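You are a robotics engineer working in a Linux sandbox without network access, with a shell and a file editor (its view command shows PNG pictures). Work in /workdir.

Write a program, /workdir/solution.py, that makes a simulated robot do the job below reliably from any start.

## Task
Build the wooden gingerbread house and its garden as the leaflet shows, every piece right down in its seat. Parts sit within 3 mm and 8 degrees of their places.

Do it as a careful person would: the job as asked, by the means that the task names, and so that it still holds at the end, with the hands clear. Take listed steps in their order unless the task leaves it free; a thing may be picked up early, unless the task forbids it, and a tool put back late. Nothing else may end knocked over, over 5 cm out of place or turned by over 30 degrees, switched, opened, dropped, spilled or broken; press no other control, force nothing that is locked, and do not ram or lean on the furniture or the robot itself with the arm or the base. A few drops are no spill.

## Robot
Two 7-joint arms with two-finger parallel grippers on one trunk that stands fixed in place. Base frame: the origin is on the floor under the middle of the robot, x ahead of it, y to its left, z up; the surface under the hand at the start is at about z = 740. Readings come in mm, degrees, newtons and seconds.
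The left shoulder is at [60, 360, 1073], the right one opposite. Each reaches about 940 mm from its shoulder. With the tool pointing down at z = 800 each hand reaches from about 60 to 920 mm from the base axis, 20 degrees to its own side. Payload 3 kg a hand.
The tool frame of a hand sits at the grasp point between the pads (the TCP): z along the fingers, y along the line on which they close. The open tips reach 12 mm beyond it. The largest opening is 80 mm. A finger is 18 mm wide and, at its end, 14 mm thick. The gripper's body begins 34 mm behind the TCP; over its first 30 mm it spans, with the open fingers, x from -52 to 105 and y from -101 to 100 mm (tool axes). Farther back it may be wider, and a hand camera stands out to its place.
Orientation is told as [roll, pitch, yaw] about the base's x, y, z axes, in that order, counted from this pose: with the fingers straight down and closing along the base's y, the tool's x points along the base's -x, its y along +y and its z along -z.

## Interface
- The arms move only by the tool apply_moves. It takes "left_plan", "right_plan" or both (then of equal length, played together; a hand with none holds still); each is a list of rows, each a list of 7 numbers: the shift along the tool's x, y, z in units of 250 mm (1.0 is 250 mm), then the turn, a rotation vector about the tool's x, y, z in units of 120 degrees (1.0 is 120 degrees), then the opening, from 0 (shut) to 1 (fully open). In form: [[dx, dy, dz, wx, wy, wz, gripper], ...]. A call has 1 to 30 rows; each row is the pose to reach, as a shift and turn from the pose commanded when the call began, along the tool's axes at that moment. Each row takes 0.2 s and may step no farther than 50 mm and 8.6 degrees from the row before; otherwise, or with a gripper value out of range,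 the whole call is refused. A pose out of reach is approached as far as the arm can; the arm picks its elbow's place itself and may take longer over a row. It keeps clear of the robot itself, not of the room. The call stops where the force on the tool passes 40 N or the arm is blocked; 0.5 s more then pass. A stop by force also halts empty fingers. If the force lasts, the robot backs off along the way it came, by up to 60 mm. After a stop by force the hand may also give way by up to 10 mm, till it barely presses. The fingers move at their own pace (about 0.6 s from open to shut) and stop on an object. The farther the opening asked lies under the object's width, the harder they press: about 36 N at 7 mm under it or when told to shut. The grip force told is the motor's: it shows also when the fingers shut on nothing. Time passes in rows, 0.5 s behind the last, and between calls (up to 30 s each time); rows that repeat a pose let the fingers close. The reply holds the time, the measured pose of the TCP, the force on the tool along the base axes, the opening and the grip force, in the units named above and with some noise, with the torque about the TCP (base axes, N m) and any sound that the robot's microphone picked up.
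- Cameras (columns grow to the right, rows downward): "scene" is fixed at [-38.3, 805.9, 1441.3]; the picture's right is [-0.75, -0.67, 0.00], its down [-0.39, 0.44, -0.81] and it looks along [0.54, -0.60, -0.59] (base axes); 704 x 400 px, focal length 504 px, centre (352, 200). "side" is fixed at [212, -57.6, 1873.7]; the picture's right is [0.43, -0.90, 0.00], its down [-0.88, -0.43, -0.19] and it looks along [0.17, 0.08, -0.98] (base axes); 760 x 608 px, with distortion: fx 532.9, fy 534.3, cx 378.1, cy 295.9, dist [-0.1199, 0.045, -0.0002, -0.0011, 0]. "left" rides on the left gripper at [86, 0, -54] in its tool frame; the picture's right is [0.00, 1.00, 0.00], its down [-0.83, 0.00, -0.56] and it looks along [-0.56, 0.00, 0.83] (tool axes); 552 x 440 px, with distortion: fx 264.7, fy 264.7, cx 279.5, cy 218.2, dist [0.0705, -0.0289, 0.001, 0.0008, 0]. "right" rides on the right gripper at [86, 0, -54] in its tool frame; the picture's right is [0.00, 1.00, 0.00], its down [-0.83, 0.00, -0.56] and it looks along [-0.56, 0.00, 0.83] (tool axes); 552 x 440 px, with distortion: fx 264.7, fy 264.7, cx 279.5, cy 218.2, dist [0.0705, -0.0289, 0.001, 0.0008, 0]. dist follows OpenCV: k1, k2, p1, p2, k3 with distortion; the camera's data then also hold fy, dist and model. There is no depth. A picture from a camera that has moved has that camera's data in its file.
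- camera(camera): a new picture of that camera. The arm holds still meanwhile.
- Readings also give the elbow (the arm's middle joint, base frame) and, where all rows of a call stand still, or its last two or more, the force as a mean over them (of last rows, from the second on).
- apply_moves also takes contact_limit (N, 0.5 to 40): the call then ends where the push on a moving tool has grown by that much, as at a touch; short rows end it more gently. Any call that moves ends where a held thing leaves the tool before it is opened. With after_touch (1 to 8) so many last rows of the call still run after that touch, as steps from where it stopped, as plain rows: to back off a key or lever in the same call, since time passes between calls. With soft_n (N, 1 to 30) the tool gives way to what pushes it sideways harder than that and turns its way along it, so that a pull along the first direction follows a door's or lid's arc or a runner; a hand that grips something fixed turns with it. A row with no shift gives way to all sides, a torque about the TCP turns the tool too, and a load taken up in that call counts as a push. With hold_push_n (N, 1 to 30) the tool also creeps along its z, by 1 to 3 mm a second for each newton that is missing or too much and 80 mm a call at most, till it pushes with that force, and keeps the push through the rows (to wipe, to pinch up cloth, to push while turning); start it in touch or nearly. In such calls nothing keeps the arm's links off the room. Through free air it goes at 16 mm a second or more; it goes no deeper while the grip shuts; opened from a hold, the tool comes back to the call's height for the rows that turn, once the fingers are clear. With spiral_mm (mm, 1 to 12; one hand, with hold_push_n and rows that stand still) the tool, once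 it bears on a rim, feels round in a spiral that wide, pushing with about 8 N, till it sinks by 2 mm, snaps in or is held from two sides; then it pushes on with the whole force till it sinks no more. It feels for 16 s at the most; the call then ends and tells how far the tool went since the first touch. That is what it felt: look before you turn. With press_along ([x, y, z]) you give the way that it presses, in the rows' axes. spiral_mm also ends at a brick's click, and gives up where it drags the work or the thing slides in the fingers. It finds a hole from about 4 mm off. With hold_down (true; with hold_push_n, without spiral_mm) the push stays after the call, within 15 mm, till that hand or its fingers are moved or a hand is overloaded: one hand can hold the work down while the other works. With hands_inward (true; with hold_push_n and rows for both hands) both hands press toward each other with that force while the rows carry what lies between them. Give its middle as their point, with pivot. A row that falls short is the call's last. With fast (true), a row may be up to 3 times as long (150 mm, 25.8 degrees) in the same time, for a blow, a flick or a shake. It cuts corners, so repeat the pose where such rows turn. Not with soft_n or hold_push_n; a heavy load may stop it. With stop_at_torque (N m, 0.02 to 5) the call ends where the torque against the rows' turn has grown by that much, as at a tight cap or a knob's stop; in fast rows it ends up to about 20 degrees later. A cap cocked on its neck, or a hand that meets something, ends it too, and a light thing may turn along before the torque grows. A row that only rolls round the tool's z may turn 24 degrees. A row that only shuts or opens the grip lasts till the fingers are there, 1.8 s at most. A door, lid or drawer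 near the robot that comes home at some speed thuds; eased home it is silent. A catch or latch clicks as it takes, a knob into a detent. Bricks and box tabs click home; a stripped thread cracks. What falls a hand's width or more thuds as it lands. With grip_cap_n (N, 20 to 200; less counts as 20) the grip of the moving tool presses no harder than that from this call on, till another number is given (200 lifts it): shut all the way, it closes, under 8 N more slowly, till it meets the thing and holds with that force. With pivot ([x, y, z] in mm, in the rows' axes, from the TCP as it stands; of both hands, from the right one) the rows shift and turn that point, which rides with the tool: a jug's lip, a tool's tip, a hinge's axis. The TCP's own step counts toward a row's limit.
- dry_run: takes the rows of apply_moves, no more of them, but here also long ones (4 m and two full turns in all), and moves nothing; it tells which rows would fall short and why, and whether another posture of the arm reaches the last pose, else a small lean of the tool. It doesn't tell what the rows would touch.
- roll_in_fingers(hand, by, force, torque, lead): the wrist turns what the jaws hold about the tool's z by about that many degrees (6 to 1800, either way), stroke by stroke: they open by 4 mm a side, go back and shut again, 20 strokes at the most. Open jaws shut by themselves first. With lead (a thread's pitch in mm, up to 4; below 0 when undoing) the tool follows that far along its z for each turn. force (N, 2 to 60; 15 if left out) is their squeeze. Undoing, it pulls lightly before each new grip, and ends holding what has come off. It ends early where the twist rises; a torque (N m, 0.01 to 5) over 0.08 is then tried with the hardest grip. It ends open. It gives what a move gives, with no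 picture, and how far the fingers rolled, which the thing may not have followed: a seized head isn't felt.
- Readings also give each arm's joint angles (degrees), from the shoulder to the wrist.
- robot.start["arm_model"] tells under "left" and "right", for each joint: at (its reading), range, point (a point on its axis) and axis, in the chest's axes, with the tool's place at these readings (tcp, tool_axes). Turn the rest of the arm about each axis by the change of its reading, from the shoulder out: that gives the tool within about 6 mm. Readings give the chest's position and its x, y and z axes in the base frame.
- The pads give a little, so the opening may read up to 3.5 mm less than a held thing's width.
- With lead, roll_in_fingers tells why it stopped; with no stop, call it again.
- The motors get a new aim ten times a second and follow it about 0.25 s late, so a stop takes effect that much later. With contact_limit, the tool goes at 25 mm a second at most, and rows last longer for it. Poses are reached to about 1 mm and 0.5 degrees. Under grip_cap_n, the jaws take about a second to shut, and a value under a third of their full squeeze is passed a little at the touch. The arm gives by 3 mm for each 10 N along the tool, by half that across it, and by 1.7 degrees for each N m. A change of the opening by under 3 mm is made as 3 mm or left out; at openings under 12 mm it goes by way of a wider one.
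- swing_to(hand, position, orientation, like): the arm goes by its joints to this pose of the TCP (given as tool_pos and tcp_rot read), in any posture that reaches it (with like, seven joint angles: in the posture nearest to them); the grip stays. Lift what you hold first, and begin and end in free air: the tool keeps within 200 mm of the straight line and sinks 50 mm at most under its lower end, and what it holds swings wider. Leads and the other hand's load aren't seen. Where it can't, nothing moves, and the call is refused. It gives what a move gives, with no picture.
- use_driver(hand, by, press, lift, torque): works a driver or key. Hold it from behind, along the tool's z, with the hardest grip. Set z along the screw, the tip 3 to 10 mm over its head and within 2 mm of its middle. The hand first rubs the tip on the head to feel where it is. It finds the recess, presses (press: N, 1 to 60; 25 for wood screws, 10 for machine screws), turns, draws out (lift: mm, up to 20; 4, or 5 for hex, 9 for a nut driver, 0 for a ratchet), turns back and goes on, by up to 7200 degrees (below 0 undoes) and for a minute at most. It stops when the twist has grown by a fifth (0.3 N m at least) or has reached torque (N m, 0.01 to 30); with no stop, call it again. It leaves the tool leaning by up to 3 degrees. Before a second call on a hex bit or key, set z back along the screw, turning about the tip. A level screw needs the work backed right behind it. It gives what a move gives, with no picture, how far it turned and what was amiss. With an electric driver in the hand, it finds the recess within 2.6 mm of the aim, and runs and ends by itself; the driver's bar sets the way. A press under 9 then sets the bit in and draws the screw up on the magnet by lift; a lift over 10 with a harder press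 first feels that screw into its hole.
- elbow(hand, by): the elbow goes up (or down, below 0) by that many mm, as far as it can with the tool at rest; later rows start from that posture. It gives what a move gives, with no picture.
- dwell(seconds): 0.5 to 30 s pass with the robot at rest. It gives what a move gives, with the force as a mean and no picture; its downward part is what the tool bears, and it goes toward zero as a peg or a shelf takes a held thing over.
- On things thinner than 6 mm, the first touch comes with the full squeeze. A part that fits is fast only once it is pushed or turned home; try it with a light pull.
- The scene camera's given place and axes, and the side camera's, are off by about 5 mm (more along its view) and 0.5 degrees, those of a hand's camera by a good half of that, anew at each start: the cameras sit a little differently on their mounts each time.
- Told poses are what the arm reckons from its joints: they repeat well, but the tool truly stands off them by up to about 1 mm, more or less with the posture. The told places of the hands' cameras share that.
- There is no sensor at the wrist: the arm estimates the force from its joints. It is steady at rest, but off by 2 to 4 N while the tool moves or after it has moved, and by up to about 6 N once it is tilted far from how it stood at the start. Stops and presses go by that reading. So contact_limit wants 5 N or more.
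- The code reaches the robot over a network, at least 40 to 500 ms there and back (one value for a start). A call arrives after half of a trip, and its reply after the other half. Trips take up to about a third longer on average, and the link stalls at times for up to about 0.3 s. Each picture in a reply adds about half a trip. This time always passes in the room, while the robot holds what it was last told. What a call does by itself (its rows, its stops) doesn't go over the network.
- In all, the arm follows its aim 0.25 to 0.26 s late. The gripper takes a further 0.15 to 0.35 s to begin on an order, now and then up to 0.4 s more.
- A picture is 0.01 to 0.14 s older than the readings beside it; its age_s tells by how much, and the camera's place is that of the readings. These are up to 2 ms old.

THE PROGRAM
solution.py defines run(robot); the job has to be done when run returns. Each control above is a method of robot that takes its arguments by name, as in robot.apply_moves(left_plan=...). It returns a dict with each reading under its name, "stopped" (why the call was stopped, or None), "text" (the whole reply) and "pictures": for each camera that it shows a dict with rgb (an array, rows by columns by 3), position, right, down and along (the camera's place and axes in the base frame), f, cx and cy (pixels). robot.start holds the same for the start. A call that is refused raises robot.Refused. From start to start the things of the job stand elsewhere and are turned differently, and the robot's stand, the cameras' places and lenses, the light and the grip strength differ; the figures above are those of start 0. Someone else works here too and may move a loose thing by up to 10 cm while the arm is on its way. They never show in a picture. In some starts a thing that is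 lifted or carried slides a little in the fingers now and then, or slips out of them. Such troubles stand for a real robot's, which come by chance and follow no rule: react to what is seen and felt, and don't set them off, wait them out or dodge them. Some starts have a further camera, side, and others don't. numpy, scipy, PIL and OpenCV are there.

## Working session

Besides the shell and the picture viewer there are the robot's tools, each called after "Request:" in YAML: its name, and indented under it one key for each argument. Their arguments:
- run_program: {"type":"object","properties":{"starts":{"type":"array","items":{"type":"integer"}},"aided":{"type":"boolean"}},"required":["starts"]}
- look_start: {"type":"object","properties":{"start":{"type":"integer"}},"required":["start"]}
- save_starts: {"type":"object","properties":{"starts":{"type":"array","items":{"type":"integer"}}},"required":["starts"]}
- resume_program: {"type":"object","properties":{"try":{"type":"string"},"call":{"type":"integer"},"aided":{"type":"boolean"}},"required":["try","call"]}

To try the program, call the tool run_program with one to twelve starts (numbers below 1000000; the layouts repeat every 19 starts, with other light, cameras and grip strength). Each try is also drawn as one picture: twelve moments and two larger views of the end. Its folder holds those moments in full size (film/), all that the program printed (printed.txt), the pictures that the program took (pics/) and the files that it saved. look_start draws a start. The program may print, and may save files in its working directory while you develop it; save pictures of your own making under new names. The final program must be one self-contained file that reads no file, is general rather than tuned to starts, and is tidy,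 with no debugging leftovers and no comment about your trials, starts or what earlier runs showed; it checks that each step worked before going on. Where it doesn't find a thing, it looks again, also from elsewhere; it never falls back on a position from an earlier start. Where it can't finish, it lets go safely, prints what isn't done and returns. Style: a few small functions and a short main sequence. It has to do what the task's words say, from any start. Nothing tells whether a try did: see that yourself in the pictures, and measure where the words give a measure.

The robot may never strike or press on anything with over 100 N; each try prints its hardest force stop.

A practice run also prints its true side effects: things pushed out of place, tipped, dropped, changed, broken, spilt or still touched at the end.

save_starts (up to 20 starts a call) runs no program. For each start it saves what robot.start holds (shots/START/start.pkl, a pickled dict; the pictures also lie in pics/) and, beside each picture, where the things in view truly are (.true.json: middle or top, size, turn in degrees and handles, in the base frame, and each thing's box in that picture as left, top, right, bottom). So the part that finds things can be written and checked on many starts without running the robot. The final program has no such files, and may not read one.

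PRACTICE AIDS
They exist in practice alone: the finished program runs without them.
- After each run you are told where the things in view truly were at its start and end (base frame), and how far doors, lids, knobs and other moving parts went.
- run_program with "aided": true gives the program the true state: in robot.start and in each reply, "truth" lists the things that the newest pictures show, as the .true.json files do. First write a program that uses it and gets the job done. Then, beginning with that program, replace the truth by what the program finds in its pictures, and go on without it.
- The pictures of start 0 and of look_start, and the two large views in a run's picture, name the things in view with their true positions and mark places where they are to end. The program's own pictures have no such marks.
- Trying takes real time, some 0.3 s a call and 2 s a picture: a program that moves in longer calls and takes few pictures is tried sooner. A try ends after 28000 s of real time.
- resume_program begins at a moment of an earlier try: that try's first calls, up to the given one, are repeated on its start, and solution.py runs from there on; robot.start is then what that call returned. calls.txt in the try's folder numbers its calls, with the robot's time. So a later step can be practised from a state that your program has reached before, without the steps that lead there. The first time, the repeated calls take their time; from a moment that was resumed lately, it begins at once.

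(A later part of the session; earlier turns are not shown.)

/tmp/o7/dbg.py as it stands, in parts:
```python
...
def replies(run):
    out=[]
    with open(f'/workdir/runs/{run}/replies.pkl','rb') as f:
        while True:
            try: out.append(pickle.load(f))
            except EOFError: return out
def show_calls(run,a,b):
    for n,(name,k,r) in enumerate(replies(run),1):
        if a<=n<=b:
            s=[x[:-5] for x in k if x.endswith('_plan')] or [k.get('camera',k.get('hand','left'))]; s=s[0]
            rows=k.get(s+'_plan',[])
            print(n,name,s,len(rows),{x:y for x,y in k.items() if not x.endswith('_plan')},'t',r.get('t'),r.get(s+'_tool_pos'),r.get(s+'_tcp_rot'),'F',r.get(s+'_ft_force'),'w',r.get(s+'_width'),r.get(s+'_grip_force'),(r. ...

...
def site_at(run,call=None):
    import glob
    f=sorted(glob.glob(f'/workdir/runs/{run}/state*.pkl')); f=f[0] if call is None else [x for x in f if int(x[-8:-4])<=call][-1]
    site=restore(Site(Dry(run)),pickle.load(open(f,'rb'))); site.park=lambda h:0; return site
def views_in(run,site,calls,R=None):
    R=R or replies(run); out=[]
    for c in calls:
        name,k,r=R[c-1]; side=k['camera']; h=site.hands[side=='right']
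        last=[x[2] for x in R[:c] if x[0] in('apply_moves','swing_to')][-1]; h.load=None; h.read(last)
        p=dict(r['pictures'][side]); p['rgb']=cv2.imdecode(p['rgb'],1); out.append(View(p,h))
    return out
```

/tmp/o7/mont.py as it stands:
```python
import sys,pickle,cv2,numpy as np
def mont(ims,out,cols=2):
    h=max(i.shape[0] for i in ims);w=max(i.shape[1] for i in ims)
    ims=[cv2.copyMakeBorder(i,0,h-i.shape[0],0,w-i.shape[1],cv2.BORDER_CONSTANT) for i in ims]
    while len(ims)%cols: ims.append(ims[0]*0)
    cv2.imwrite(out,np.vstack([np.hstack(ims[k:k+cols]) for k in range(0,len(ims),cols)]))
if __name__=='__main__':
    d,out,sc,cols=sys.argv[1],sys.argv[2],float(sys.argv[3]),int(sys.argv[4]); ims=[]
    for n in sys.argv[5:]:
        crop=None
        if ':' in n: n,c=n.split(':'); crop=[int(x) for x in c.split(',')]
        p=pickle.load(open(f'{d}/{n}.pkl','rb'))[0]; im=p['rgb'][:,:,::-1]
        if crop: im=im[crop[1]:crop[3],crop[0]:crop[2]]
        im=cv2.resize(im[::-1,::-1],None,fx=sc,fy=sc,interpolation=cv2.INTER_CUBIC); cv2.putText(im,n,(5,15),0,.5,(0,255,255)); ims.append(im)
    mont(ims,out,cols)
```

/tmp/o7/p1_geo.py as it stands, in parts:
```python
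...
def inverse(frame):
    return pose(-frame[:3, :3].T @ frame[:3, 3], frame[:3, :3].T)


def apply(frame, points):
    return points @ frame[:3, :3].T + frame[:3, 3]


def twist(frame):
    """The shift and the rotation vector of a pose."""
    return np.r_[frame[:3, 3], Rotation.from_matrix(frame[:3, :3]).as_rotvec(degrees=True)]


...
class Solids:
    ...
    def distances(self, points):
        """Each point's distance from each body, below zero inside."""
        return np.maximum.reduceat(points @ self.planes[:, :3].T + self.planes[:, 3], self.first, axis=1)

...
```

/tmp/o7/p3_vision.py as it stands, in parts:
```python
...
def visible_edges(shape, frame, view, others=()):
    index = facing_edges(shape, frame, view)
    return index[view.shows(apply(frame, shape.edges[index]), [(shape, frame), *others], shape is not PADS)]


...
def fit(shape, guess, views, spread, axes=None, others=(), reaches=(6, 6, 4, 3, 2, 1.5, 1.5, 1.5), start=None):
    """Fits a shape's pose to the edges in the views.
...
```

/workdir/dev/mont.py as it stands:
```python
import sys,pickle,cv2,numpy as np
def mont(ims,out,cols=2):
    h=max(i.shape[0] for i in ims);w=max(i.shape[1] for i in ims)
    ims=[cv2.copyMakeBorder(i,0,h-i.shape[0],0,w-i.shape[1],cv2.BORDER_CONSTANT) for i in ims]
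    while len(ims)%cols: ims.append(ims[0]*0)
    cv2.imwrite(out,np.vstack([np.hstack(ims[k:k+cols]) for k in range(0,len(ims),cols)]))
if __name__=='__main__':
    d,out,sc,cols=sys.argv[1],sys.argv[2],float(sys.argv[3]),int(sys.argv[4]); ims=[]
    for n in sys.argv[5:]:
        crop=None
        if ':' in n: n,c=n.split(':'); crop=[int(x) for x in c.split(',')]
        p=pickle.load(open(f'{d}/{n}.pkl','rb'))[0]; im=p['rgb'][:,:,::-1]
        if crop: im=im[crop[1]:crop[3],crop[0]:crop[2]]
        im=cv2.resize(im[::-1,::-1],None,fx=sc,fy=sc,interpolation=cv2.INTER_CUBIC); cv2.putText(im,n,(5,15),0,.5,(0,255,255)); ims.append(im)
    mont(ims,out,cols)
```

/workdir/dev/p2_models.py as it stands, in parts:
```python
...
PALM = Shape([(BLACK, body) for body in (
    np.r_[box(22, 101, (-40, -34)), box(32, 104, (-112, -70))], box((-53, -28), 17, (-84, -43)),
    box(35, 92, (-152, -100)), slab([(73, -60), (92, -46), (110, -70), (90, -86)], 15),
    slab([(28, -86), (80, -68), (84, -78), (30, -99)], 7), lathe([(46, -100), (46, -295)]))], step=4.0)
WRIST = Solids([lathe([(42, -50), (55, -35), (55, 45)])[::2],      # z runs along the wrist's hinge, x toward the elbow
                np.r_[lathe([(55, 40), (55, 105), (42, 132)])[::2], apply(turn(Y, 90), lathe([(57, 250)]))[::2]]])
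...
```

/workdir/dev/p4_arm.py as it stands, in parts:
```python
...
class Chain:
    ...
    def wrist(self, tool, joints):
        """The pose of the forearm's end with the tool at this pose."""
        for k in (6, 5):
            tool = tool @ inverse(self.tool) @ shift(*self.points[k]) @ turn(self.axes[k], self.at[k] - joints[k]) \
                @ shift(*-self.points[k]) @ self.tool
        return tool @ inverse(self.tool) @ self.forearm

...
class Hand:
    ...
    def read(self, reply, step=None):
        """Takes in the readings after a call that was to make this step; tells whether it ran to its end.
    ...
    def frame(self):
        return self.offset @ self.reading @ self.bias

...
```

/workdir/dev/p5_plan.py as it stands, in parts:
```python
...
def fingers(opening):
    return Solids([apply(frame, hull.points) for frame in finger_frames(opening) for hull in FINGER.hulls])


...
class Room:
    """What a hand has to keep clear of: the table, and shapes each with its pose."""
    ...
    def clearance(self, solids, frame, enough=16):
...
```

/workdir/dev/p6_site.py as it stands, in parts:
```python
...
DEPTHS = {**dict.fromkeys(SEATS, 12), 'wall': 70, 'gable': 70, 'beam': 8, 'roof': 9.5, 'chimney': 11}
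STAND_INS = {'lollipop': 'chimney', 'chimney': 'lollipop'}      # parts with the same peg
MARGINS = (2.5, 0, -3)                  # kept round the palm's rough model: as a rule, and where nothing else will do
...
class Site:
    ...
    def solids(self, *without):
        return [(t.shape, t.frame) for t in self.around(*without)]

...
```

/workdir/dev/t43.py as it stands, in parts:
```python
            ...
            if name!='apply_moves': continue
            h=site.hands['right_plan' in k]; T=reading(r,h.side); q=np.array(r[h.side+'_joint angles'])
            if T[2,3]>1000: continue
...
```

```bash
cd /workdir/dev; cat > t66.py <<'EOF'
# track roofs over the pictures, and the hand's model clearance to the house
from dbg import *
run=sys.argv[1]; c0=int(sys.argv[2]); R=replies(run)
site=site_at(run,c0+3); roofs=[t for t in site.things if t.kind=='roof']; print([r.middle for r in roofs])
house=[t for t in site.things if t.place in site.seats and t.kind in('roof','gable','beam','chimney')]
for c in range(c0,len(R)+1):
    name,k,r=R[c-1]
    if name=='camera':
        v=views_in(run,site,[c],R)[0]; out=[]
        for t in roofs:
            others=site.solids(t)
            n=len(visible_edges(t.shape,t.frame,v,others))
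            if n>150:
                f,s=fit(t.shape,t.frame,[v],[2,2,2,1.5,1.5,2],others=others); out.append((n,round(s,2),twist(inverse(t.frame)@f).round(1)))
            else: out.append(n)
        if any(isinstance(o,tuple) for o in out): print(c,'pic',k['camera'],*out)
    elif name=='apply_moves':
        h=site.hands['right_plan' in k]; h.load=None; h.read(r)
        cl={n:min((Room([(t.shape,t.frame)]).clearance(s,f,30),t.kind) for t in house) for n,s,f in(('palm',PALM,h.frame),('fing',fingers(round(h.width)),h.frame),('wrist',WRIST,h.chain.wrist(h.frame,h.joints)))}
        if min(x[0] for x in cl.values())<12: print(c,h.side,h.frame[:3,3].round(),{n:(round(float(a),1),b) for n,(a,b) in cl.items() if a<20},r[h.side+'_ft_force'])
EOF
OMP_NUM_THREADS=1 python t66.py 030_start35 558 2>&1 | cut -c1-200 | sed 's/array//g; s/np.float64//g'
```

```text
[([544.04, -67.84, 869.06]), ([542.56,  30.97, 868.79])]
580 pic left 41 (784, np.float32(0.86), ([-0.1, -0.3, -0.4,  0. ,  0.2,  0.2]))
582 pic left 26 (266, np.float32(0.78), ([0.2, 0.1, 0. , 0.1, 0. , 0.2]))
585 left [461.  87. 832.] {'palm': (18.2, 'roof'), 'fing': (9.9, 'gable')} [-0.2, -0.1, 1.8]
586 left [461.  87. 830.] {'palm': (16.0, 'roof'), 'fing': (8.9, 'gable')} [-0.3, -0.1, 0.7]
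587 left [462.  87. 826.] {'palm': (13.6, 'roof'), 'fing': (7.9, 'gable')} [-1.5, 0.8, 0.1]
588 left [461.  87. 826.] {'palm': (13.4, 'roof'), 'fing': (7.0, 'gable')} [-1.5, 1.1, -0.5]
589 left [461.  86. 840.] {'fing': (9.6, 'gable')} [0.2, 0.8, -1.6]
591 pic left 74 (687, np.float32(0.84), ([-0.1, -0. , -0.3,  0.1,  0.1,  0.2]))
612 pic right (792, np.float32(0.85), ([ 0.1,  0.1, -0.2, -0.1,  0. ,  0.2])) 40
614 pic right (289, np.float32(0.82), ([ 0. ,  0.3, -0.1, -0.1,  0. ,  0.3])) 26
617 right [ 464. -127.  831.] {'palm': (18.1, 'roof'), 'fing': (9.4, 'gable')} [0.9, -1.3, -0.7]
618 right [ 464. -127.  826.] {'palm': (15.1, 'roof'), 'fing': (9.5, 'gable')} [1.5, -0.3, -0.7]
619 right [ 464. -127.  826.] {'palm': (15.1, 'roof'), 'fing': (8.9, 'gable')} [1.4, -0.2, -0.9]
620 right [ 464. -126.  841.] {'fing': (8.6, 'gable')} [2.1, -0.3, -0.2]
622 pic right (739, np.float32(0.85), ([-0.2,  0.1, -0.4, -0.1,  0. ,  0.2])) 68
637 left [ 293. -160.  768.] {'palm': (9.5, 'beam'), 'fing': (12.9, 'beam')} [-0.3, 2.0, 0.0]
638 left [ 293. -160.  768.] {'palm': (9.6, 'beam'), 'fing': (13.0, 'beam')} [-0.2, 1.9, 0.0]
687 pic left 80 (285, np.float32(0.83), ([ 0.5,  0.2, -0.5, -0.4,  0.3,  0.2]))
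692 left [343. 100. 768.] {'palm': (10.1, 'beam'), 'fing': (13.1, 'beam')} [0.6, 1.4, -2.1]
693 left [343. 100. 768.] {'palm': (10.1, 'beam'), 'fing': (13.1, 'beam')} [0.7, 1.3, -2.1]
698 left [461.   7. 841.] {'palm': (9.3, 'beam'), 'fing': (10.7, 'gable')} [-0.8, 2.7, -0.7]
701 left [460.   7. 798.] {'palm': (5.9, 'roof'), 'fing': (10.8, 'gable')} [-0.8, 1.1, -2.1]
703 left [460.   8. 795.] {'palm': (7.1, 'roof'), 'fing': (11.1, 'gable')} [0.5, 0.4, -1.8]
704 left [460.   8. 789.] {'palm': (8.3, 'roof'), 'fing': (11.4, 'gable')} [-0.9, 0.1, -0.4]
705 left [459.   8. 786.] {'palm': (9.8, 'roof'), 'fing': (12.0, 'gable')} [-1.1, 0.7, 0.4]
706 left [460.   8. 786.] {'palm': (9.4, 'roof'), 'fing': (11.7, 'gable')} [-1.1, 2.0, 11.1]
707 left [460.   8. 787.] {'palm': (8.8, 'roof'), 'fing': (11.1, 'gable')} [-0.4, 0.9, -1.3]
708 left [459.   8. 797.] {'palm': (7.2, 'roof'), 'fing': (12.5, 'gable')} [0.9, -0.1, -3.1]
710 left [463.   8. 793.] {'palm': (5.0, 'roof'), 'fing': (9.5, 'gable')} [0.8, 0.0, 0.5]
711 left [462.   8. 788.] {'palm': (6.2, 'roof'), 'fing': (9.9, 'gable')} [0.7, -1.2, -0.7]
712 left [462.   8. 780.] {'palm': (9.7, 'gable'), 'fing': (9.7, 'gable')} [-2.3, -1.9, 0.7]
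713 left [462.   8. 777.] {'palm': (9.8, 'gable'), 'fing': (9.3, 'gable')} [-1.9, -3.9, 1.0]
714 left [462.   8. 773.] {'palm': (9.7, 'gable'), 'fing': (10.2, 'gable')} [-0.6, -1.8, -0.9]
715 left [463.   8. 773.] {'palm': (9.1, 'gable'), 'fing': (8.8, 'gable')} [-0.6, -1.1, -0.7]
716 left [463.   8. 789.] {'palm': (5.4, 'roof'), 'fing': (9.1, 'gable')} [0.1, 0.6, -1.5]
717 left [462.   9. 833.] {'palm': (7.0, 'beam'), 'fing': (9.6, 'gable')} [-0.8, -0.2, -1.0]
733 right [ 340. -192.  768.] {'palm': (9.8, 'beam'), 'fing': (13.2, 'beam')} [0.7, -0.7, -0.1]
734 right [ 340. -192.  769.] {'palm': (9.9, 'beam'), 'fing': (13.3, 'beam')} [1.0, -1.2, -0.3]
738 right [461. -47. 841.] {'palm': (10.2, 'beam'), 'fing': (11.5, 'gable')} [-0.6, -1.8, -0.8]
741 right [459. -47. 799.] {'palm': (7.5, 'roof'), 'fing': (11.5, 'gable')} [0.6, -0.7, -1.1]
743 right [459. -47. 795.] {'palm': (8.3, 'roof'), 'fing': (11.9, 'gable')} [0.8, -0.5, -0.8]
744 right [459. -47. 790.] {'palm': (8.9, 'roof'), 'fing': (13.4, 'gable')} [0.6, -0.9, -0.7]
745 right [459. -47. 787.] {'palm': (10.1, 'roof'), 'fing': (12.5, 'gable')} [0.3, -1.0, 0.3]
746 right [459. -47. 786.] {'palm': (9.7, 'roof'), 'fing': (12.0, 'gable')} [0.2, -2.2, 8.7]
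747 right [460. -47. 788.] {'palm': (9.2, 'roof'), 'fing': (12.9, 'gable')} [0.3, -1.3, -1.1]
748 right [459. -46. 798.] {'palm': (7.8, 'roof'), 'fing': (12.3, 'gable')} [-0.2, -1.3, -0.5]
750 right [460. -46. 794.] {'palm': (7.6, 'roof'), 'fing': (12.2, 'gable')} [0.2, -0.9, 0.4]
751 right [460. -46. 790.] {'palm': (8.3, 'roof'), 'fing': (12.8, 'gable')} [0.5, -0.2, -0.6]
752 right [460. -46. 786.] {'palm': (9.8, 'roof'), 'fing': (11.9, 'gable')} [0.8, -0.7, 0.0]
753 right [460. -46. 786.] {'palm': (9.8, 'roof'), 'fing': (11.6, 'gable')} [1.2, -2.5, 10.3]
754 right [461. -47. 774.] {'palm': (9.8, 'gable'), 'fing': (11.0, 'gable')} [1.1, -0.8, 0.0]
755 right [461. -47. 774.] {'palm': (9.8, 'gable'), 'fing': (11.0, 'gable')} [0.9, -1.2, -0.9]
756 right [462. -47. 789.] {'palm': (7.8, 'roof'), 'fing': (11.2, 'gable')} [-0.2, -0.3, -2.0]
757 right [462. -48. 833.] {'palm': (8.6, 'beam'), 'fing': (10.3, 'gable')} [0.2, -0.4, -1.2]
762 pic right (1016, np.float32(0.92), ([-0. , -0.1, -0.6,  0. , -0.2,  0.2])) (631, np.float32(0.35), ([-0.8,  0.6, -0.6,  0.4,  0.7, -1.2]))
765 pic right (984, np.float32(0.93), ([ 0.4,  0.2, -0.5,  0. , -0.1,  0.2])) (657, np.float32(0.43), ([-1.2,  0.4, -0.2,  0.3,  0.4, -0.5]))
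768 pic right (681, np.float32(0.87), ([ 0. , -0.3, -0.5, -0. , -0.1,  0.2])) (157, np.float32(0.47), ([ 0.9,  0.3, -0.2, -1.2, -0.7,  0.2]))
771 pic right (696, np.float32(0.84), ([ 0.2, -0.1, -0.5,  0.1, -0.1,  0.4])) (214, np.float32(0.26), ([ 0.3,  0.1,  0.1,  0.9, -0.2, -0.8]))
777 pic right (418, np.float32(0.91), ([ 0.6,  0.2, -0.9, -0.1,  0.2,  0.3])) 0
858 pic right 0 (209, np.float32(0.16), ([ 0.5, -0.1,  0.1, -0.4,  0.2, -0.5]))
863 right [419.  67. 783.] {'palm': (8.5, 'roof')} [-0.5, -1.1, 0.0]
864 right [419.  67. 781.] {'palm': (6.8, 'roof')} [0.0, -0.5, 0.3]
865 right [419.  67. 777.] {'palm': (4.8, 'roof')} [0.3, -0.7, 0.0]
866 right [419.  67. 777.] {'palm': (4.7, 'roof')} [0.6, -0.4, -0.8]
869 pic right 0 (179, np.float32(0.17), ([0. , 0.1, 0.2, 0.2, 0.4, 0.2]))
889 pic right (214, np.float32(0.9), ([-0. ,  0.7, -0.4, -0.1, -0. ,  0.3])) 0
895 right [ 421. -109.  788.] {'palm': (9.9, 'roof')} [1.2, -0.9, -1.2]
896 right [ 422. -109.  788.] {'palm': (9.9, 'roof')} [1.3, -0.9, -1.5]
899 pic right (180, np.float32(0.88), ([-0.3,  0.8, -0.6,  0.1,  0.1,  0.3])) 0
905 pic left (927, np.float32(0.9), ([-0.6, -0.1, -1. ,  0.1, -0.1,  0.2])) (967, np.float32(0.48), ([-0.9,  1.2,  1.1, -1.3,  0.3, -0.7]))
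908 pic left (875, np.float32(0.91), ([-1.1,  0.2, -1.1, -0. , -0.3,  0.4])) (978, np.float32(0.42), ([ 0. ,  0.6,  2. , -1.5,  0.5, -0.3]))
911 pic left (686, np.float32(0.77), ([-0.6, -0.2, -0.7,  0.6, -0.3,  0.3])) (1014, np.float32(0.46), ([-0.4,  1.1,  0.9, -1. ,  0.6, -0. ]))
914 pic left (968, np.float32(0.91), ([-0.3,  0.1, -1. ,  0.2, -0.3,  0.2])) (917, np.float32(0.39), ([-0.5,  0.5, -0.5,  1. , -0.1, -0.5]))
917 pic left (900, np.float32(0.88), ([-0.5,  0.1, -0.9,  0. ,  0. ,  0.2])) (964, np.float32(0.29), ([ 0.4,  0.3,  0.9, -0.1, -0.4, -0.2]))
920 pic left (938, np.float32(0.84), ([-0.7, -0.4, -0.9,  0.2, -0.3,  0.4])) (934, np.float32(0.4), ([ 1. ,  0.4,  0.2, -0.6,  0.7,  1.1]))
925 pic right (980, np.float32(0.92), ([-0.3,  0.2, -0.9,  0.2, -0.2,  0.2])) (915, np.float32(0.43), ([ 0.1,  0.5, -0.1,  1. , -0.4, -0.6]))
928 pic right (980, np.float32(0.93), ([-0.3,  0.5, -0.7, -0. ,  0. ,  0.3])) (843, np.float32(0.4), ([ 0.7,  0.3,  0.4,  0.4, -0.3, -0. ]))
931 pic right (1016, np.float32(0.9), ([-0.3, -0.3, -1. , -0. , -0.3,  0.3])) (667, np.float32(0.46), ([1.5, 0. , 0.5, 0.1, 0.8, 0.5]))
934 pic right (920, np.float32(0.92), ([-0.6,  0.1, -1. ,  0.1, -0. ,  0.2])) (966, np.float32(0.44), ([-0.8,  1. ,  0.5, -0.8,  0.1, -0.6]))
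937 pic right (967, np.float32(0.93), ([-1. ,  0.2, -0.8,  0.1, -0.1,  0.2])) (905, np.float32(0.39), ([ 2.4,  0. ,  1.4,  0.2, -0.5, -0.1]))
940 pic right (939, np.float32(0.87), ([-0.8, -0.3, -0.9,  0.1, -0.2,  0.3])) (933, np.float32(0.41), ([ 1.5, -0.3,  0.7, -0.6,  0.6,  0.9]))
```

```bash
cd /workdir/dev; OMP_NUM_THREADS=1 python t66.py 030_start36 464 2>&1 | cut -c1-200 | sed 's/array//g; s/np.float64//g'
```

```text
[([595.47, -33.86, 868.09]), ([693.37, -43.96, 868.03])]
464 pic right (243, np.float32(0.86), ([ 0.1, -0. ,  0. , -0.1, -0.4, -0. ])) 0
471 pic right 61 (504, np.float32(0.84), ([-0.4,  1. ,  0.6, -0.1, -0. ,  0.1]))
483 pic right 0 (449, np.float32(0.87), ([ 0.2,  0.2,  0.3, -0.1, -0.3, -0.1]))
484 right [760.  29. 848.] {'palm': (5.2, 'roof'), 'fing': (12.3, 'gable')} [-0.6, 0.1, 0.2]
486 right [761.  28. 845.] {'palm': (4.0, 'roof'), 'fing': (11.5, 'gable')} [-1.3, 0.1, 1.6]
487 right [761.  28. 840.] {'palm': (3.7, 'roof'), 'fing': (10.7, 'gable')} [0.2, -0.1, 1.5]
488 right [760.  28. 831.] {'palm': (3.7, 'roof'), 'fing': (8.5, 'gable')} [-2.7, 0.6, 1.5]
489 right [760.  29. 828.] {'palm': (4.1, 'roof'), 'fing': (8.1, 'gable')} [-1.5, 0.3, 2.2]
490 right [760.  28. 825.] {'palm': (3.9, 'roof'), 'fing': (8.1, 'gable')} [-2.3, 0.5, 1.0]
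491 right [760.  28. 824.] {'palm': (4.0, 'roof'), 'fing': (8.0, 'gable')} [-2.3, -0.1, 0.8]
492 right [761.  28. 839.] {'palm': (3.9, 'roof'), 'fing': (9.5, 'gable')} [-1.7, -0.8, -0.4]
494 pic right 0 (433, np.float32(0.88), ([ 0.3,  0.2,  0.2, -0.1, -0.3, -0.2]))
498 pic right 20 (784, np.float32(0.94), ([ 0.3,  0.7,  0.2, -0.1, -0. , -0.1]))
501 pic right (246, np.float32(0.91), ([-0.5,  0.2, -0. , -0.5,  0.5,  0.2])) (883, np.float32(0.93), ([ 0.3,  0.5,  0.5, -0.2, -0.2, -0.2]))
519 pic right (780, np.float32(0.87), ([ 0.1,  0.2,  0.8, -0.1,  0.4,  0. ])) 41
521 pic right (282, np.float32(0.83), ([-0. ,  0. ,  0.9, -0.2,  0.3,  0. ])) 22
525 right [549.  51. 827.] {'palm': (14.5, 'roof'), 'fing': (8.7, 'gable')} [-0.7, -0.7, 1.6]
526 right [549.  52. 826.] {'palm': (13.4, 'roof'), 'fing': (8.5, 'gable')} [-1.6, -1.0, 1.8]
527 right [549.  52. 826.] {'palm': (13.4, 'roof'), 'fing': (6.1, 'gable')} [-1.3, -0.8, 1.1]
528 right [548.  51. 840.] {'fing': (10.2, 'gable')} [0.3, 0.8, -1.4]
530 pic right (712, np.float32(0.84), ([ 0. ,  0.1,  0.7, -0.1,  0.4,  0. ])) 73
572 left [ 515. -202.  776.] {'palm': (11.4, 'beam')} [1.5, 0.7, 1.2]
573 left [ 515. -202.  776.] {'palm': (11.3, 'beam')} [1.4, 0.9, 1.4]
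578 left [681.  40. 843.] {'palm': (13.2, 'beam'), 'fing': (10.8, 'gable')} [0.5, -0.2, 1.7]
581 left [679.  40. 800.] {'palm': (7.3, 'roof'), 'fing': (10.7, 'gable')} [0.5, -0.6, 0.4]
583 left [680.  39. 795.] {'palm': (7.9, 'roof'), 'fing': (11.1, 'gable')} [0.1, -0.2, -0.1]
584 left [680.  40. 791.] {'palm': (9.0, 'roof'), 'fing': (11.6, 'gable')} [0.0, -0.3, 0.4]
585 left [680.  39. 782.] {'palm': (11.0, 'roof'), 'fing': (10.5, 'gable')} [-0.1, 0.6, 0.1]
586 left [680.  39. 775.] {'palm': (10.7, 'beam'), 'fing': (10.7, 'gable')} [-0.5, 0.8, 0.7]
587 left [680.  39. 775.] {'palm': (10.7, 'beam'), 'fing': (10.6, 'gable')} [-0.6, 0.8, 0.3]
588 left [680.  40. 790.] {'palm': (9.1, 'roof'), 'fing': (9.9, 'gable')} [-0.2, 0.4, -0.5]
589 left [680.  39. 834.] {'palm': (7.0, 'beam'), 'fing': (9.9, 'gable')} [0.8, 0.0, -1.5]
593 pic left (635, np.float32(0.79), ([-0.9, -0.3, -0.6, -0.2, -0.1,  0. ])) (983, np.float32(0.79), ([ 1.1, -0.2, -1.2, -0.1,  0.2, -0.1]))
596 pic left (739, np.float32(0.78), ([-1.4, -0.5, -0.6, -0. ,  0.2,  0. ])) (811, np.float32(0.82), ([ 0.6, -0.3, -1. ,  0. , -0.1, -0.2]))
599 pic left (834, np.float32(0.82), ([-0.3, -1.4, -1.5, -0.4,  0.2,  0.2])) (164, np.float32(0.76), ([ 0.6, -0.3,  0. ,  0.4, -0.2,  0.1]))
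602 pic left (616, np.float32(0.87), ([-0.1,  0.6, -0. , -0.4, -0.2,  0.1])) (898, np.float32(0.86), ([ 0.4,  0.8,  0.1, -0.1, -0.1, -0.3]))
608 pic left (803, np.float32(0.68), ([-0.4, -0.5, -0.1, -0.5,  0.7, -0. ])) 80
610 pic left (179, np.float32(0.69), ([ 0.1, -0.6,  0.1, -0.3,  0.3, -0.6])) 0
613 left [ 451. -255.  770.] {'palm': (11.6, 'beam'), 'fing': (14.6, 'beam')} [0.9, 0.1, 2.4]
614 left [ 451. -255.  770.] {'palm': (11.0, 'beam'), 'fing': (14.5, 'beam')} [1.0, -0.3, 1.6]
619 left [628.  46. 842.] {'palm': (10.8, 'beam'), 'fing': (11.5, 'gable')} [-0.8, -0.1, -0.8]
622 left [626.  45. 799.] {'palm': (5.3, 'roof'), 'fing': (11.3, 'gable')} [0.2, -0.9, 0.7]
624 left [626.  46. 795.] {'palm': (6.4, 'roof'), 'fing': (11.0, 'gable')} [-0.2, -1.3, 0.0]
625 left [627.  47. 792.] {'palm': (7.5, 'roof'), 'fing': (11.9, 'gable')} [-0.1, -1.3, 0.5]
626 left [627.  46. 788.] {'palm': (8.1, 'roof'), 'fing': (12.5, 'gable')} [-0.3, -2.1, 0.3]
627 left [627.  46. 788.] {'palm': (7.5, 'roof'), 'fing': (12.0, 'gable')} [-2.3, -0.3, 9.3]
628 left [626.  46. 788.] {'palm': (7.7, 'roof'), 'fing': (12.0, 'gable')} [-0.4, -2.0, 0.7]
629 left [626.  46. 798.] {'palm': (6.0, 'roof'), 'fing': (11.3, 'gable')} [-0.7, -0.8, -1.0]
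631 left [626.  45. 794.] {'palm': (6.5, 'roof'), 'fing': (11.1, 'gable')} [-1.1, 0.6, -0.2]
632 left [626.  45. 791.] {'palm': (6.5, 'roof'), 'fing': (11.1, 'gable')} [-0.7, 0.7, 0.7]
633 left [626.  45. 781.] {'palm': (9.9, 'roof'), 'fing': (10.1, 'gable')} [0.1, -0.1, 1.7]
634 left [626.  45. 775.] {'palm': (9.8, 'gable'), 'fing': (10.2, 'gable')} [0.8, 0.5, 1.7]
635 left [626.  45. 775.] {'palm': (9.8, 'gable'), 'fing': (9.9, 'gable')} [0.5, 0.6, 1.4]
636 left [626.  45. 790.] {'palm': (6.7, 'roof'), 'fing': (11.8, 'gable')} [-0.9, -0.5, -1.5]
637 left [625.  45. 834.] {'palm': (7.4, 'beam'), 'fing': (10.0, 'gable')} [0.7, -0.5, -1.3]
641 pic left (1012, np.float32(0.82), ([-0.5,  0.2, -0.9,  0.1, -0.1, -0.2])) (864, np.float32(0.25), ([ 2.4, -1.8, -1.7, -0.9, -0.6, -0.8]))
644 pic left (933, np.float32(0.78), ([-0.9, -0.5, -0.9, -0.1,  0. ,  0. ])) (719, np.float32(0.22), ([-0.4,  0.2,  0.2, -0.2, -1.1,  0.3]))
647 pic left (649, np.float32(0.83), ([ 0.3, -0.8, -0.7, -0.3,  0.1,  0. ])) 101
650 pic left (868, np.float32(0.89), ([ 0.3,  0.6,  0.1, -0.4, -0.1,  0.1])) (741, np.float32(0.23), ([ 0.8, -0.4, -0.3, -0.2, -0.2, -0.6]))
653 pic left (980, np.float32(0.81), ([-0.5,  0. , -0.6, -0.2, -0.2,  0.1])) (904, np.float32(0.23), ([ 0.8, -0.9, -0.8, -0.7, -1.1, -0.1]))
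656 pic left (933, np.float32(0.91), ([ 0.2,  0.6,  0.4,  0.4,  0.2, -0. ])) 40
678 right [686.  74. 797.] {'palm': (12.0, 'roof')} [0.1, -1.0, 0.8]
685 right [685.  75. 798.] {'palm': (11.7, 'roof')} [-0.4, -0.4, -0.6]
687 right [685.  74. 793.] {'palm': (11.4, 'roof')} [-0.7, -0.5, 1.1]
688 right [685.  75. 788.] {'palm': (11.7, 'roof')} [0.3, -0.1, 0.2]
691 right [685.  72. 773.] {'palm': (10.3, 'roof'), 'fing': (18.0, 'beam')} [-1.4, 0.1, 2.0]
692 right [685.  72. 773.] {'palm': (10.3, 'roof'), 'fing': (18.0, 'beam')} [-0.9, -0.1, 1.2]
693 right [685.  72. 787.] {'palm': (9.6, 'roof')} [-0.3, 0.3, -1.5]
694 right [685.  73. 832.] {'palm': (10.5, 'roof')} [-0.5, 0.5, -1.0]
716 right [630.  80. 798.] {'palm': (10.4, 'roof')} [-0.3, -1.2, -0.1]
718 right [631.  80. 795.] {'palm': (11.0, 'roof')} [-0.2, -1.0, 0.2]
719 right [631.  80. 788.] {'palm': (11.1, 'roof')} [-0.8, -1.6, 1.1]
720 right [631.  79. 784.] {'palm': (11.0, 'roof')} [-1.7, -0.9, 0.7]
721 right [631.  79. 777.] {'palm': (11.3, 'roof')} [0.7, -2.2, 0.5]
722 right [631.  79. 773.] {'palm': (11.4, 'roof'), 'fing': (18.6, 'beam')} [-0.9, -1.6, 0.3]
723 right [631.  79. 773.] {'palm': (11.4, 'roof'), 'fing': (18.6, 'beam')} [-0.8, -1.2, 0.1]
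724 right [631.  80. 788.] {'palm': (11.1, 'roof')} [-0.4, -1.9, -0.5]
725 right [631.  80. 832.] {'palm': (12.0, 'roof')} [0.0, -1.1, -1.0]
738 left [ 586. -207.  812.] {'palm': (11.8, 'roof')} [1.2, 0.8, 0.6]
740 left [ 585. -207.  789.] {'palm': (11.3, 'roof')} [0.3, 0.9, 0.8]
741 left [ 584. -207.  780.] {'palm': (10.2, 'roof')} [0.5, 0.0, 1.6]
742 left [ 585. -207.  776.] {'palm': (10.2, 'roof')} [0.2, 0.3, 1.8]
743 left [ 585. -207.  776.] {'palm': (10.2, 'roof')} [0.0, 0.6, 1.8]
744 left [ 585. -207.  793.] {'palm': (10.9, 'roof')} [0.7, 0.1, -1.1]
745 left [ 584. -207.  813.] {'palm': (11.5, 'roof')} [1.0, 0.9, 0.6]
750 pic left 0 (199, np.float32(0.14), ([ 0.3, -0.1,  0.1, -0.2, -0.3,  0.2]))
755 left [745.  74. 781.] {'palm': (8.7, 'roof')} [-0.8, -0.4, 0.2]
756 left [745.  74. 776.] {'palm': (6.4, 'roof')} [-0.7, -0.5, 0.3]
757 left [745.  74. 776.] {'palm': (6.4, 'roof')} [-0.4, -0.4, 0.1]
760 pic left 0 (167, np.float32(0.13), ([-0.7,  0.4, -0.6, -0.1,  0. , -1.1]))
782 pic right (200, np.float32(0.88), ([-0.1,  0.3,  1.2, -1. ,  0.2, -0. ])) 0
788 right [570.  92. 787.] {'palm': (9.6, 'roof')} [-0.7, -0.7, 1.1]
789 right [570.  92. 787.] {'palm': (9.5, 'roof')} [-0.5, -0.5, 0.5]
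792 pic right (177, np.float32(0.89), ([-0.1,  0.2,  1.3, -1.2, -0. ,  0. ])) 0
800 pic left (930, np.float32(0.76), ([-0.3,  0.5, -0. ,  0.2, -0.6,  0. ])) (1012, np.float32(0.28), ([ 0.4, -0.8, -1.1, -1.3, -0.4, -0.6]))
803 pic left (1021, np.float32(0.82), ([-0.7, -1.1, -2.2, -0.5, -0.2, -0. ])) (213, np.float32(0.33), ([-0.7, -0.6, -0.5,  0. , -1. , -0.9]))
806 pic left (969, np.float32(0.79), ([-0.5,  0.4, -1. ,  0. , -0.1,  0.1])) (928, np.float32(0.32), ([-0.7,  0.2,  0.3, -2.1, -0.4, -1.3]))
809 pic left (984, np.float32(0.87), ([-0.1,  0. , -0.6, -0. , -0.6,  0. ])) (223, np.float32(0.32), ([ 0.3, -0.5, -0. ,  0.3, -1. ,  0.9]))
815 pic right (958, np.float32(0.89), ([-0.3,  0.7, -0.5,  0.2,  0. , -0.1])) (944, np.float32(0.36), ([-0.8,  0.3, -0.1, -2.6, -0.8, -0.7]))
818 pic right (884, np.float32(0.92), ([-0.7,  0.6, -0.3,  0.1, -0. , -0.1])) (978, np.float32(0.28), ([-0.1,  0.1, -0.2, -2.5, -0.5, -1. ]))
821 pic right (1023, np.float32(0.94), ([ 0.4,  0.5,  0.5, -0.4, -0.1, -0. ])) (623, np.float32(0.43), ([-1. , -0.2, -0.1, -0.9, -0.5, -0.8]))
824 pic right (965, np.float32(0.93), ([-0.3,  0.2, -0.2,  0. ,  0.1,  0.1])) (926, np.float32(0.38), ([ 0.9, -0.5, -1. , -2.4, -1.6, -1.1]))
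827 pic right (984, np.float32(0.95), ([0.3, 0.1, 0.2, 0. , 0.2, 0. ])) (322, np.float32(0.43), ([ 1.8,  0.4,  0. ,  0. , -0.6,  0.6]))
```

```bash
cd /workdir/dev; cat > t67.py <<'EOF'
from dbg import *
run=sys.argv[1]; c0,c1=map(int,sys.argv[2:4]); R=replies(run)
site=site_at(run,c0); B=site.decks['board'].frame
house=[t for t in site.things if t.place in site.seats and t.kind in('roof','gable','beam','chimney','lollipop')]
for c in range(c0,c1+1):
    name,k,r=R[c-1]
    if name=='apply_moves':
        h=site.hands['right_plan' in k]; h.load=None; h.read(r); out=[]
        for t in house:
            P=apply(inverse(h.frame)@t.frame,t.shape.cloud); d=PALM.distances(P); i,j=np.unravel_index(d.argmin(),d.shape)
            if d[i,j]<13: out.append(f"{t.kind}@{apply(inverse(B),t.middle)[0]:.0f} b{j} {d[i,j]:.1f} {P[i].round()}")
        print(c,h.side,apply(inverse(B),h.frame[:3,3]).round(1),r[h.side+'_ft_force'],r[h.side+'_wrist_torque'],*out,sep=' | ')
EOF
OMP_NUM_THREADS=1 python t67.py 030_start35 696 717;  OMP_NUM_THREADS=1 python t67.py 030_start36 617 637; python - <<'EOF'
exec(open('/workdir/dev/dbg.py').read())
show_calls('030_start35',694,718)
EOF
```

```text
697 | left | [-98.1 -61.2 127.2] | [-1.9, 1.9, -1.8] | [-0.22, -0.44, -0.05]
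698 | left | [-26.1 -46.2  83.7] | [-0.8, 2.7, -0.7] | [-0.43, -0.34, -0.26] | roof@49 b0 11.9 [-31. -58. -22.] | beam@-0 b1 9.3 [-47. -22. -34.]
701 | left | [-26.7 -47.2  40.6] | [-0.8, 1.1, -2.1] | [-0.28, -0.43, -0.12] | lollipop@-106 b0 9.9 [-29.  70. -24.] | lollipop@106 b0 12.8 [   5. -114.  -31.] | gable@-1 b1 10.7 [-63. -20. -32.] | roof@49 b0 6.5 [ -26. -107.  -28.] | roof@-49 b1 5.2 [-58.   8. -38.] | beam@-0 b1 9.1 [-62. -23. -51.]
703 | left | [-26.9 -47.7  37.1] | [0.5, 0.4, -1.8] | [-0.2, -0.28, -0.06] | lollipop@-106 b0 9.9 [-29.  66. -24.] | lollipop@106 b0 12.4 [   3. -113.  -34.] | gable@-1 b1 11.2 [-64. -20. -33.] | roof@49 b0 6.7 [ -28. -107.  -31.] | roof@-49 b1 6.8 [-60.  12. -38.] | beam@-0 b1 11.4 [-64. -26. -54.]
704 | left | [-27.3 -47.9  31.9] | [-0.9, 0.1, -0.4] | [-0.25, -0.35, -0.01] | lollipop@-106 b0 9.7 [-30.  63. -25.] | lollipop@106 b0 12.4 [  -0. -114.  -39.] | gable@-1 b1 10.7 [-63. -25. -32.] | roof@49 b0 8.7 [ -31. -107.  -35.] | roof@-49 b1 7.9 [-61.  20. -36.]
705 | left | [-27.  -48.2  28.5] | [-1.1, 0.7, 0.4] | [-0.27, -0.47, -0.04] | lollipop@-106 b0 9.6 [-29.  62. -24.] | lollipop@106 b0 11.9 [  -3. -114.  -41.] | gable@-1 b1 11.2 [-64. -26. -34.] | roof@49 b0 10.3 [ -34. -107.  -38.] | roof@-49 b1 9.1 [-62.  24. -36.]
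706 | left | [-26.8 -47.5  28.1] | [-1.1, 2.0, 11.1] | [-0.25, -0.34, -0.02] | lollipop@-106 b0 8.8 [-29.  62. -25.] | lollipop@106 b0 11.9 [  -2. -114.  -41.] | gable@-1 b1 10.9 [-64. -26. -35.] | roof@49 b0 10.2 [ -34. -107.  -38.] | roof@-49 b1 8.7 [-62.  24. -37.]
707 | left | [-26.9 -47.4  29. ] | [-0.4, 0.9, -1.3] | [-0.29, -0.42, -0.06] | lollipop@-106 b0 8.8 [-28.  62. -25.] | lollipop@106 b0 12.0 [  -2. -114.  -41.] | gable@-1 b1 10.4 [-63. -26. -34.] | roof@49 b0 9.9 [ -33. -107.  -37.] | roof@-49 b1 8.1 [-61.  24. -36.]
708 | left | [-27.7 -48.2  39. ] | [0.9, -0.1, -3.1] | [-0.21, -0.47, -0.01] | lollipop@-106 b0 10.6 [-29.  67. -23.] | gable@-1 b1 11.5 [-64. -21. -31.] | roof@49 b0 6.9 [ -28. -107.  -29.] | roof@-49 b1 6.5 [-60.  10. -37.] | beam@-0 b1 10.7 [-64. -27. -52.]
710 | left | [-27.7 -44.6  34.9] | [0.8, 0.0, 0.5] | [-0.2, -0.22, 0.04] | lollipop@-106 b0 6.9 [-27.  65. -28.] | lollipop@106 b0 12.8 [   5. -114.  -37.] | gable@-1 b1 9.6 [-63. -12. -34.] | roof@49 b0 5.8 [ -28. -104.  -35.] | roof@-49 b1 4.2 [-57.  16. -39.] | beam@-0 b1 9.8 [-63. -27. -58.]
711 | left | [-27.7 -45.   30.6] | [0.7, -1.2, -0.7] | [-0.07, -0.35, 0.17] | lollipop@-106 b0 7.1 [-28.  63. -29.] | lollipop@106 b0 12.6 [   2. -114.  -40.] | gable@-1 b1 8.2 [-61. -25. -35.] | roof@49 b0 6.4 [ -30. -107.  -37.] | roof@-49 b1 5.5 [-58.  22. -38.] | beam@-0 b1 12.7 [-66. -27. -61.]
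712 | left | [-27.6 -45.3  22.3] | [-2.3, -1.9, 0.7] | [-0.22, -0.25, 0.12] | lollipop@-106 b0 6.8 [-27.  63. -27.] | lollipop@106 b0 12.2 [  -3. -114.  -47.] | gable@-1 b1 9.0 [-62. -23. -35.] | roof@49 b0 9.7 [ -35. -107.  -43.] | roof@-49 b1 10.1 [-63.  23. -43.]
713 | left | [-27.7 -45.2  19.4] | [-1.9, -3.9, 1.0] | [-0.11, -0.21, 0.2] | lollipop@-106 b0 6.7 [-27.  61. -28.] | lollipop@106 b0 12.1 [  -5. -114.  -49.] | gable@-1 b1 9.2 [-62. -20. -35.] | roof@49 b0 10.8 [ -36. -107.  -46.] | roof@-49 b1 10.7 [-64.  27. -43.]
714 | left | [-27.6 -45.6  15.5] | [-0.6, -1.8, -0.9] | [-0.08, -0.24, 0.17] | lollipop@-106 b0 7.3 [-28.  63. -27.] | lollipop@106 b0 11.7 [  -8. -114.  -52.] | gable@-1 b1 9.2 [-61. -26. -35.] | roof@49 b0 12.5 [ -39. -107.  -49.] | roof@-49 b1 12.9 [-66.  29. -44.]
715 | left | [-27.2 -44.3  15.6] | [-0.6, -1.1, -0.7] | [-0.04, -0.27, 0.12] | lollipop@-106 b0 6.2 [-27.  64. -28.] | lollipop@106 b0 11.0 [  -7. -114.  -53.] | gable@-1 b1 8.4 [-61. -18. -35.] | roof@49 b0 11.4 [ -38. -107.  -49.] | roof@-49 b1 12.4 [-65.  28. -46.]
716 | left | [-27.5 -44.4  31.2] | [0.1, 0.6, -1.5] | [-0.16, -0.26, -0.06] | lollipop@-106 b0 6.2 [-27.  63. -28.] | lollipop@106 b0 12.3 [   2. -114.  -40.] | gable@-1 b1 8.1 [-60. -25. -35.] | roof@49 b0 5.9 [ -29. -107.  -37.] | roof@-49 b1 5.0 [-58.  22. -38.] | beam@-0 b1 11.9 [-65. -27. -61.]
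717 | left | [-27.8 -45.   75.3] | [-0.8, -0.2, -1.0] | [-0.05, -0.44, -0.03] | roof@49 b0 9.5 [-29. -70. -25.] | roof@-49 b1 8.0 [-47. -18. -35.] | beam@-0 b1 6.7 [-48. -24. -37.]
618 | left | [ 66.   28.2 187.5] | [-1.0, -0.5, 0.3] | [-0.02, -0.15, 0.15]
619 | left | [ 26.6 -47.6  83.9] | [-0.8, -0.1, -0.8] | [-0.04, -0.12, 0.23] | roof@-49 b0 12.5 [-32.  59. -22.] | beam@-0 b1 9.9 [-48.  26. -33.]
622 | left | [ 28.2 -46.8  41.4] | [0.2, -0.9, 0.7] | [0.13, -0.11, 0.29] | lollipop@106 b0 10.1 [-30. -72. -24.] | gable@0 b1 11.7 [-65.  16. -33.] | roof@49 b1 5.3 [-58.  -7. -38.] | roof@-49 b0 5.4 [-26. 105. -30.] | beam@-0 b1 8.0 [-61.  25. -51.]
624 | left | [ 28.2 -47.4  37.6] | [-0.2, -1.3, 0.0] | [0.01, -0.05, 0.3] | lollipop@106 b0 9.7 [-29. -65. -24.] | gable@0 b1 11.5 [-64.  19. -31.] | roof@49 b1 6.5 [-59. -10. -38.] | roof@-49 b0 6.9 [-29. 105. -32.] | beam@-0 b1 10.7 [-64.  25. -54.]
625 | left | [ 27.5 -48.   33.8] | [-0.1, -1.3, 0.5] | [-0.01, -0.11, 0.17] | lollipop@-106 b0 12.9 [  2. 114. -38.] | lollipop@106 b0 9.9 [-30. -62. -24.] | gable@0 b1 11.4 [-64.  26. -34.] | roof@49 b1 7.6 [-61. -17. -36.] | roof@-49 b0 7.7 [-30. 108. -33.]
626 | left | [ 27.5 -47.9  29.8] | [-0.3, -2.1, 0.3] | [0.03, -0.13, 0.1] | lollipop@-106 b0 12.7 [ -1. 114. -41.] | lollipop@106 b0 9.5 [-29. -61. -24.] | roof@49 b1 8.2 [-61. -22. -35.] | roof@-49 b0 9.0 [-32. 108. -37.]
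627 | left | [ 27.3 -47.   29.7] | [-2.3, -0.3, 9.3] | [0.12, -0.05, 0.18] | lollipop@-106 b0 12.4 [ -0. 114. -41.] | lollipop@106 b0 8.8 [-29. -61. -25.] | gable@0 b1 12.5 [-66.  20. -35.] | roof@49 b1 7.5 [-61. -23. -36.] | roof@-49 b0 8.3 [-31. 107. -37.]
628 | left | [ 28.4 -47.3  29.8] | [-0.4, -2.0, 0.7] | [-0.03, -0.09, 0.1] | lollipop@106 b0 9.1 [-29. -60. -25.] | gable@0 b1 12.6 [-66.  21. -34.] | roof@49 b1 7.6 [-61. -22. -36.] | roof@-49 b0 8.4 [-32. 108. -37.]
629 | left | [ 28.5 -47.1  40. ] | [-0.7, -0.8, -1.0] | [-0.02, -0.1, 0.04] | lollipop@106 b0 10.0 [-29. -68. -24.] | gable@0 b1 11.3 [-63.  22. -32.] | roof@49 b1 6.0 [-59.  -7. -38.] | roof@-49 b0 7.1 [-28. 105. -31.] | beam@-0 b1 9.6 [-63.  25. -52.]
631 | left | [ 28.1 -46.8  36. ] | [-1.1, 0.6, -0.2] | [-0.12, -0.1, 0.28] | lollipop@106 b0 9.3 [-29. -65. -25.] | gable@0 b1 10.3 [-62.  26. -33.] | roof@49 b1 6.5 [-59. -15. -37.] | roof@-49 b0 6.6 [-28. 108. -33.] | beam@-0 b1 11.0 [-64.  27. -56.]
632 | left | [ 28.4 -46.3  32.9] | [-0.7, 0.7, 0.7] | [-0.13, -0.1, 0.32] | lollipop@-106 b0 12.9 [  2. 115. -41.] | lollipop@106 b0 8.4 [-28. -62. -26.] | gable@0 b1 10.3 [-63.  20. -33.] | roof@49 b1 6.4 [-59. -19. -37.] | roof@-49 b0 6.7 [-29. 108. -36.] | beam@-0 b1 12.4 [-65.  27. -59.]
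633 | left | [ 28.7 -46.1  23.5] | [0.1, -0.1, 1.7] | [0.04, -0.05, 0.18] | lollipop@-106 b0 12.5 [ -4. 115. -48.] | lollipop@106 b0 8.0 [-28. -60. -27.] | gable@0 b1 11.1 [-62.  20. -32.] | roof@49 b1 9.3 [-62. -26. -39.] | roof@-49 b0 9.9 [-35. 108. -44.]
634 | left | [ 28.3 -46.2  17.2] | [0.8, 0.5, 1.7] | [0.01, 0.0, 0.33] | lollipop@-106 b0 11.8 [ -8. 114. -53.] | lollipop@106 b0 8.7 [-29. -65. -25.] | gable@0 b1 9.9 [-63.  26. -35.] | roof@49 b1 12.5 [-65. -29. -42.] | roof@-49 b0 12.4 [-39. 108. -48.]
635 | left | [ 28.4 -46.2  17.2] | [0.5, 0.6, 1.4] | [0.01, 0.01, 0.33] | lollipop@-106 b0 11.9 [ -7. 115. -53.] | lollipop@106 b0 8.7 [-28. -65. -25.] | gable@0 b1 9.9 [-63.  26. -35.] | roof@49 b1 12.5 [-65. -28. -42.] | roof@-49 b0 12.4 [-39. 108. -48.]
636 | left | [ 28.  -46.7  32.2] | [-0.9, -0.5, -1.5] | [-0.22, -0.02, 0.15] | lollipop@-106 b0 12.7 [  1. 114. -41.] | lollipop@106 b0 8.7 [-29. -62. -26.] | gable@0 b1 10.8 [-64.  20. -33.] | roof@49 b1 6.8 [-60. -19. -37.] | roof@-49 b0 7.3 [-30. 107. -36.]
637 | left | [ 28.7 -46.1  76.5] | [0.7, -0.5, -1.3] | [-0.21, -0.02, 0.06] | roof@49 b1 9.4 [-48.  19. -34.] | roof@-49 b0 9.9 [-29.  71. -24.] | beam@-0 b1 7.7 [-51.  25. -40.]
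694 apply_moves left 2 {'contact_limit': 20} t 1128.0 [343.4, 99.8, 774.0] [-0.2, -36.8, -87.7] F [0.2, -0.1, -2.2] w 16.9 23.1 
695 apply_moves left 5 {} t 1129.7 [343.4, 99.7, 818.6] [-0.2, -36.8, -87.7] F [-1.4, 0.7, -3.5] w 16.9 22.4 
696 dry_run left 24 {} t None None None F None w None None 
697 apply_moves left 22 {} t 1135.5 [445.3, 78.2, 884.9] [12.2, -13.8, -11.6] F [-1.9, 1.9, -1.8] w 16.9 23.0 
698 apply_moves left 10 {} t 1138.6 [461.5, 6.6, 841.6] [0.2, -36.6, 10.6] F [-0.8, 2.7, -0.7] w 16.9 22.9 
699 dry_run left 5 {} t None None None F None w None None 
700 camera left 0 {'camera': 'left'} t None None None F None w None None 
701 apply_moves left 3 {} t 1140.8 [460.6, 7.2, 798.5] [-0.3, -36.9, 10.9] F [-0.8, 1.1, -2.1] w 16.9 23.2 
702 camera left 0 {'camera': 'left'} t None None None F None w None None 
703 apply_moves left 1 {} t 1142.4 [460.1, 7.3, 794.9] [0.1, -37.2, 11.1] F [0.5, 0.4, -1.8] w 16.9 23.3 
704 apply_moves left 2 {'contact_limit': 9} t 1143.5 [459.9, 7.7, 789.7] [0.2, -37.2, 11.1] F [-0.9, 0.1, -0.4] w 16.9 22.9 
705 apply_moves left 6 {'contact_limit': 9} t 1145.5 [459.6, 7.4, 786.3] [0.2, -37.2, 11.1] F [-1.1, 0.7, 0.4] w 16.9 23.4 stopped in row 6 (left hand): the force on the tool changed by as much
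706 apply_moves left 5 {'hold_push_n': 10, 'press_along': [0.6042732174132256, -0.003598145384292716, 0.7967690581754928]} t 1147.2 [460.3, 7.3, 786.0] [0.0, -37.2, 10.9] F [-1.1, 2.0, 11.1] w 16.9 23.2 
707 apply_moves left 1 {'contact_limit': 25} t 1148.2 [460.4, 7.4, 786.9] [0.1, -37.3, 10.8] F [-0.4, 0.9, -1.3] w 16.9 23.2 
708 apply_moves left 1 {} t 1149.1 [459.5, 8.1, 796.8] [0.1, -37.2, 10.8] F [0.9, -0.1, -3.1] w 16.9 22.9 
709 camera left 0 {'camera': 'left'} t None None None F None w None None 
710 apply_moves left 2 {} t 1151.3 [463.2, 8.2, 792.8] [-0.4, -36.9, 11.1] F [0.8, 0.0, 0.5] w 16.9 23.2 
711 apply_moves left 2 {'contact_limit': 9} t 1152.4 [462.8, 8.2, 788.5] [-0.4, -36.9, 11.1] F [0.7, -1.2, -0.7] w 16.9 23.2 
712 apply_moves left 6 {'contact_limit': 9} t 1154.4 [462.5, 8.1, 780.2] [-0.5, -36.8, 11.1] F [-2.3, -1.9, 0.7] w 16.9 23.0 
713 apply_moves left 1 {'contact_limit': 9} t 1155.3 [462.6, 8.2, 777.3] [-0.5, -36.9, 11.1] F [-1.9, -3.9, 1.0] w 16.9 23.4 
714 apply_moves left 10 {'contact_limit': 9} t 1157.4 [462.2, 8.1, 773.4] [-0.4, -36.9, 11.1] F [-0.6, -1.8, -0.9] w 16.9 23.4 stopped in row 7 (left hand): the force on the tool changed by as much
715 apply_moves left 2 {} t 1159.0 [463.5, 7.7, 773.5] [-0.4, -36.9, 11.1] F [-0.6, -1.1, -0.7] w 25.9 0.1 
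716 apply_moves left 3 {'contact_limit': 15} t 1160.3 [463.4, 8.0, 789.1] [-0.4, -36.9, 11.0] F [0.1, 0.6, -1.5] w 25.9 0.1 
717 apply_moves left 3 {} t 1161.7 [462.7, 8.3, 833.2] [-0.4, -36.8, 11.0] F [-0.8, -0.2, -1.0] w 25.9 0.0 
718 camera left 0 {'camera': 'left'} t None None None F None w None None 
```

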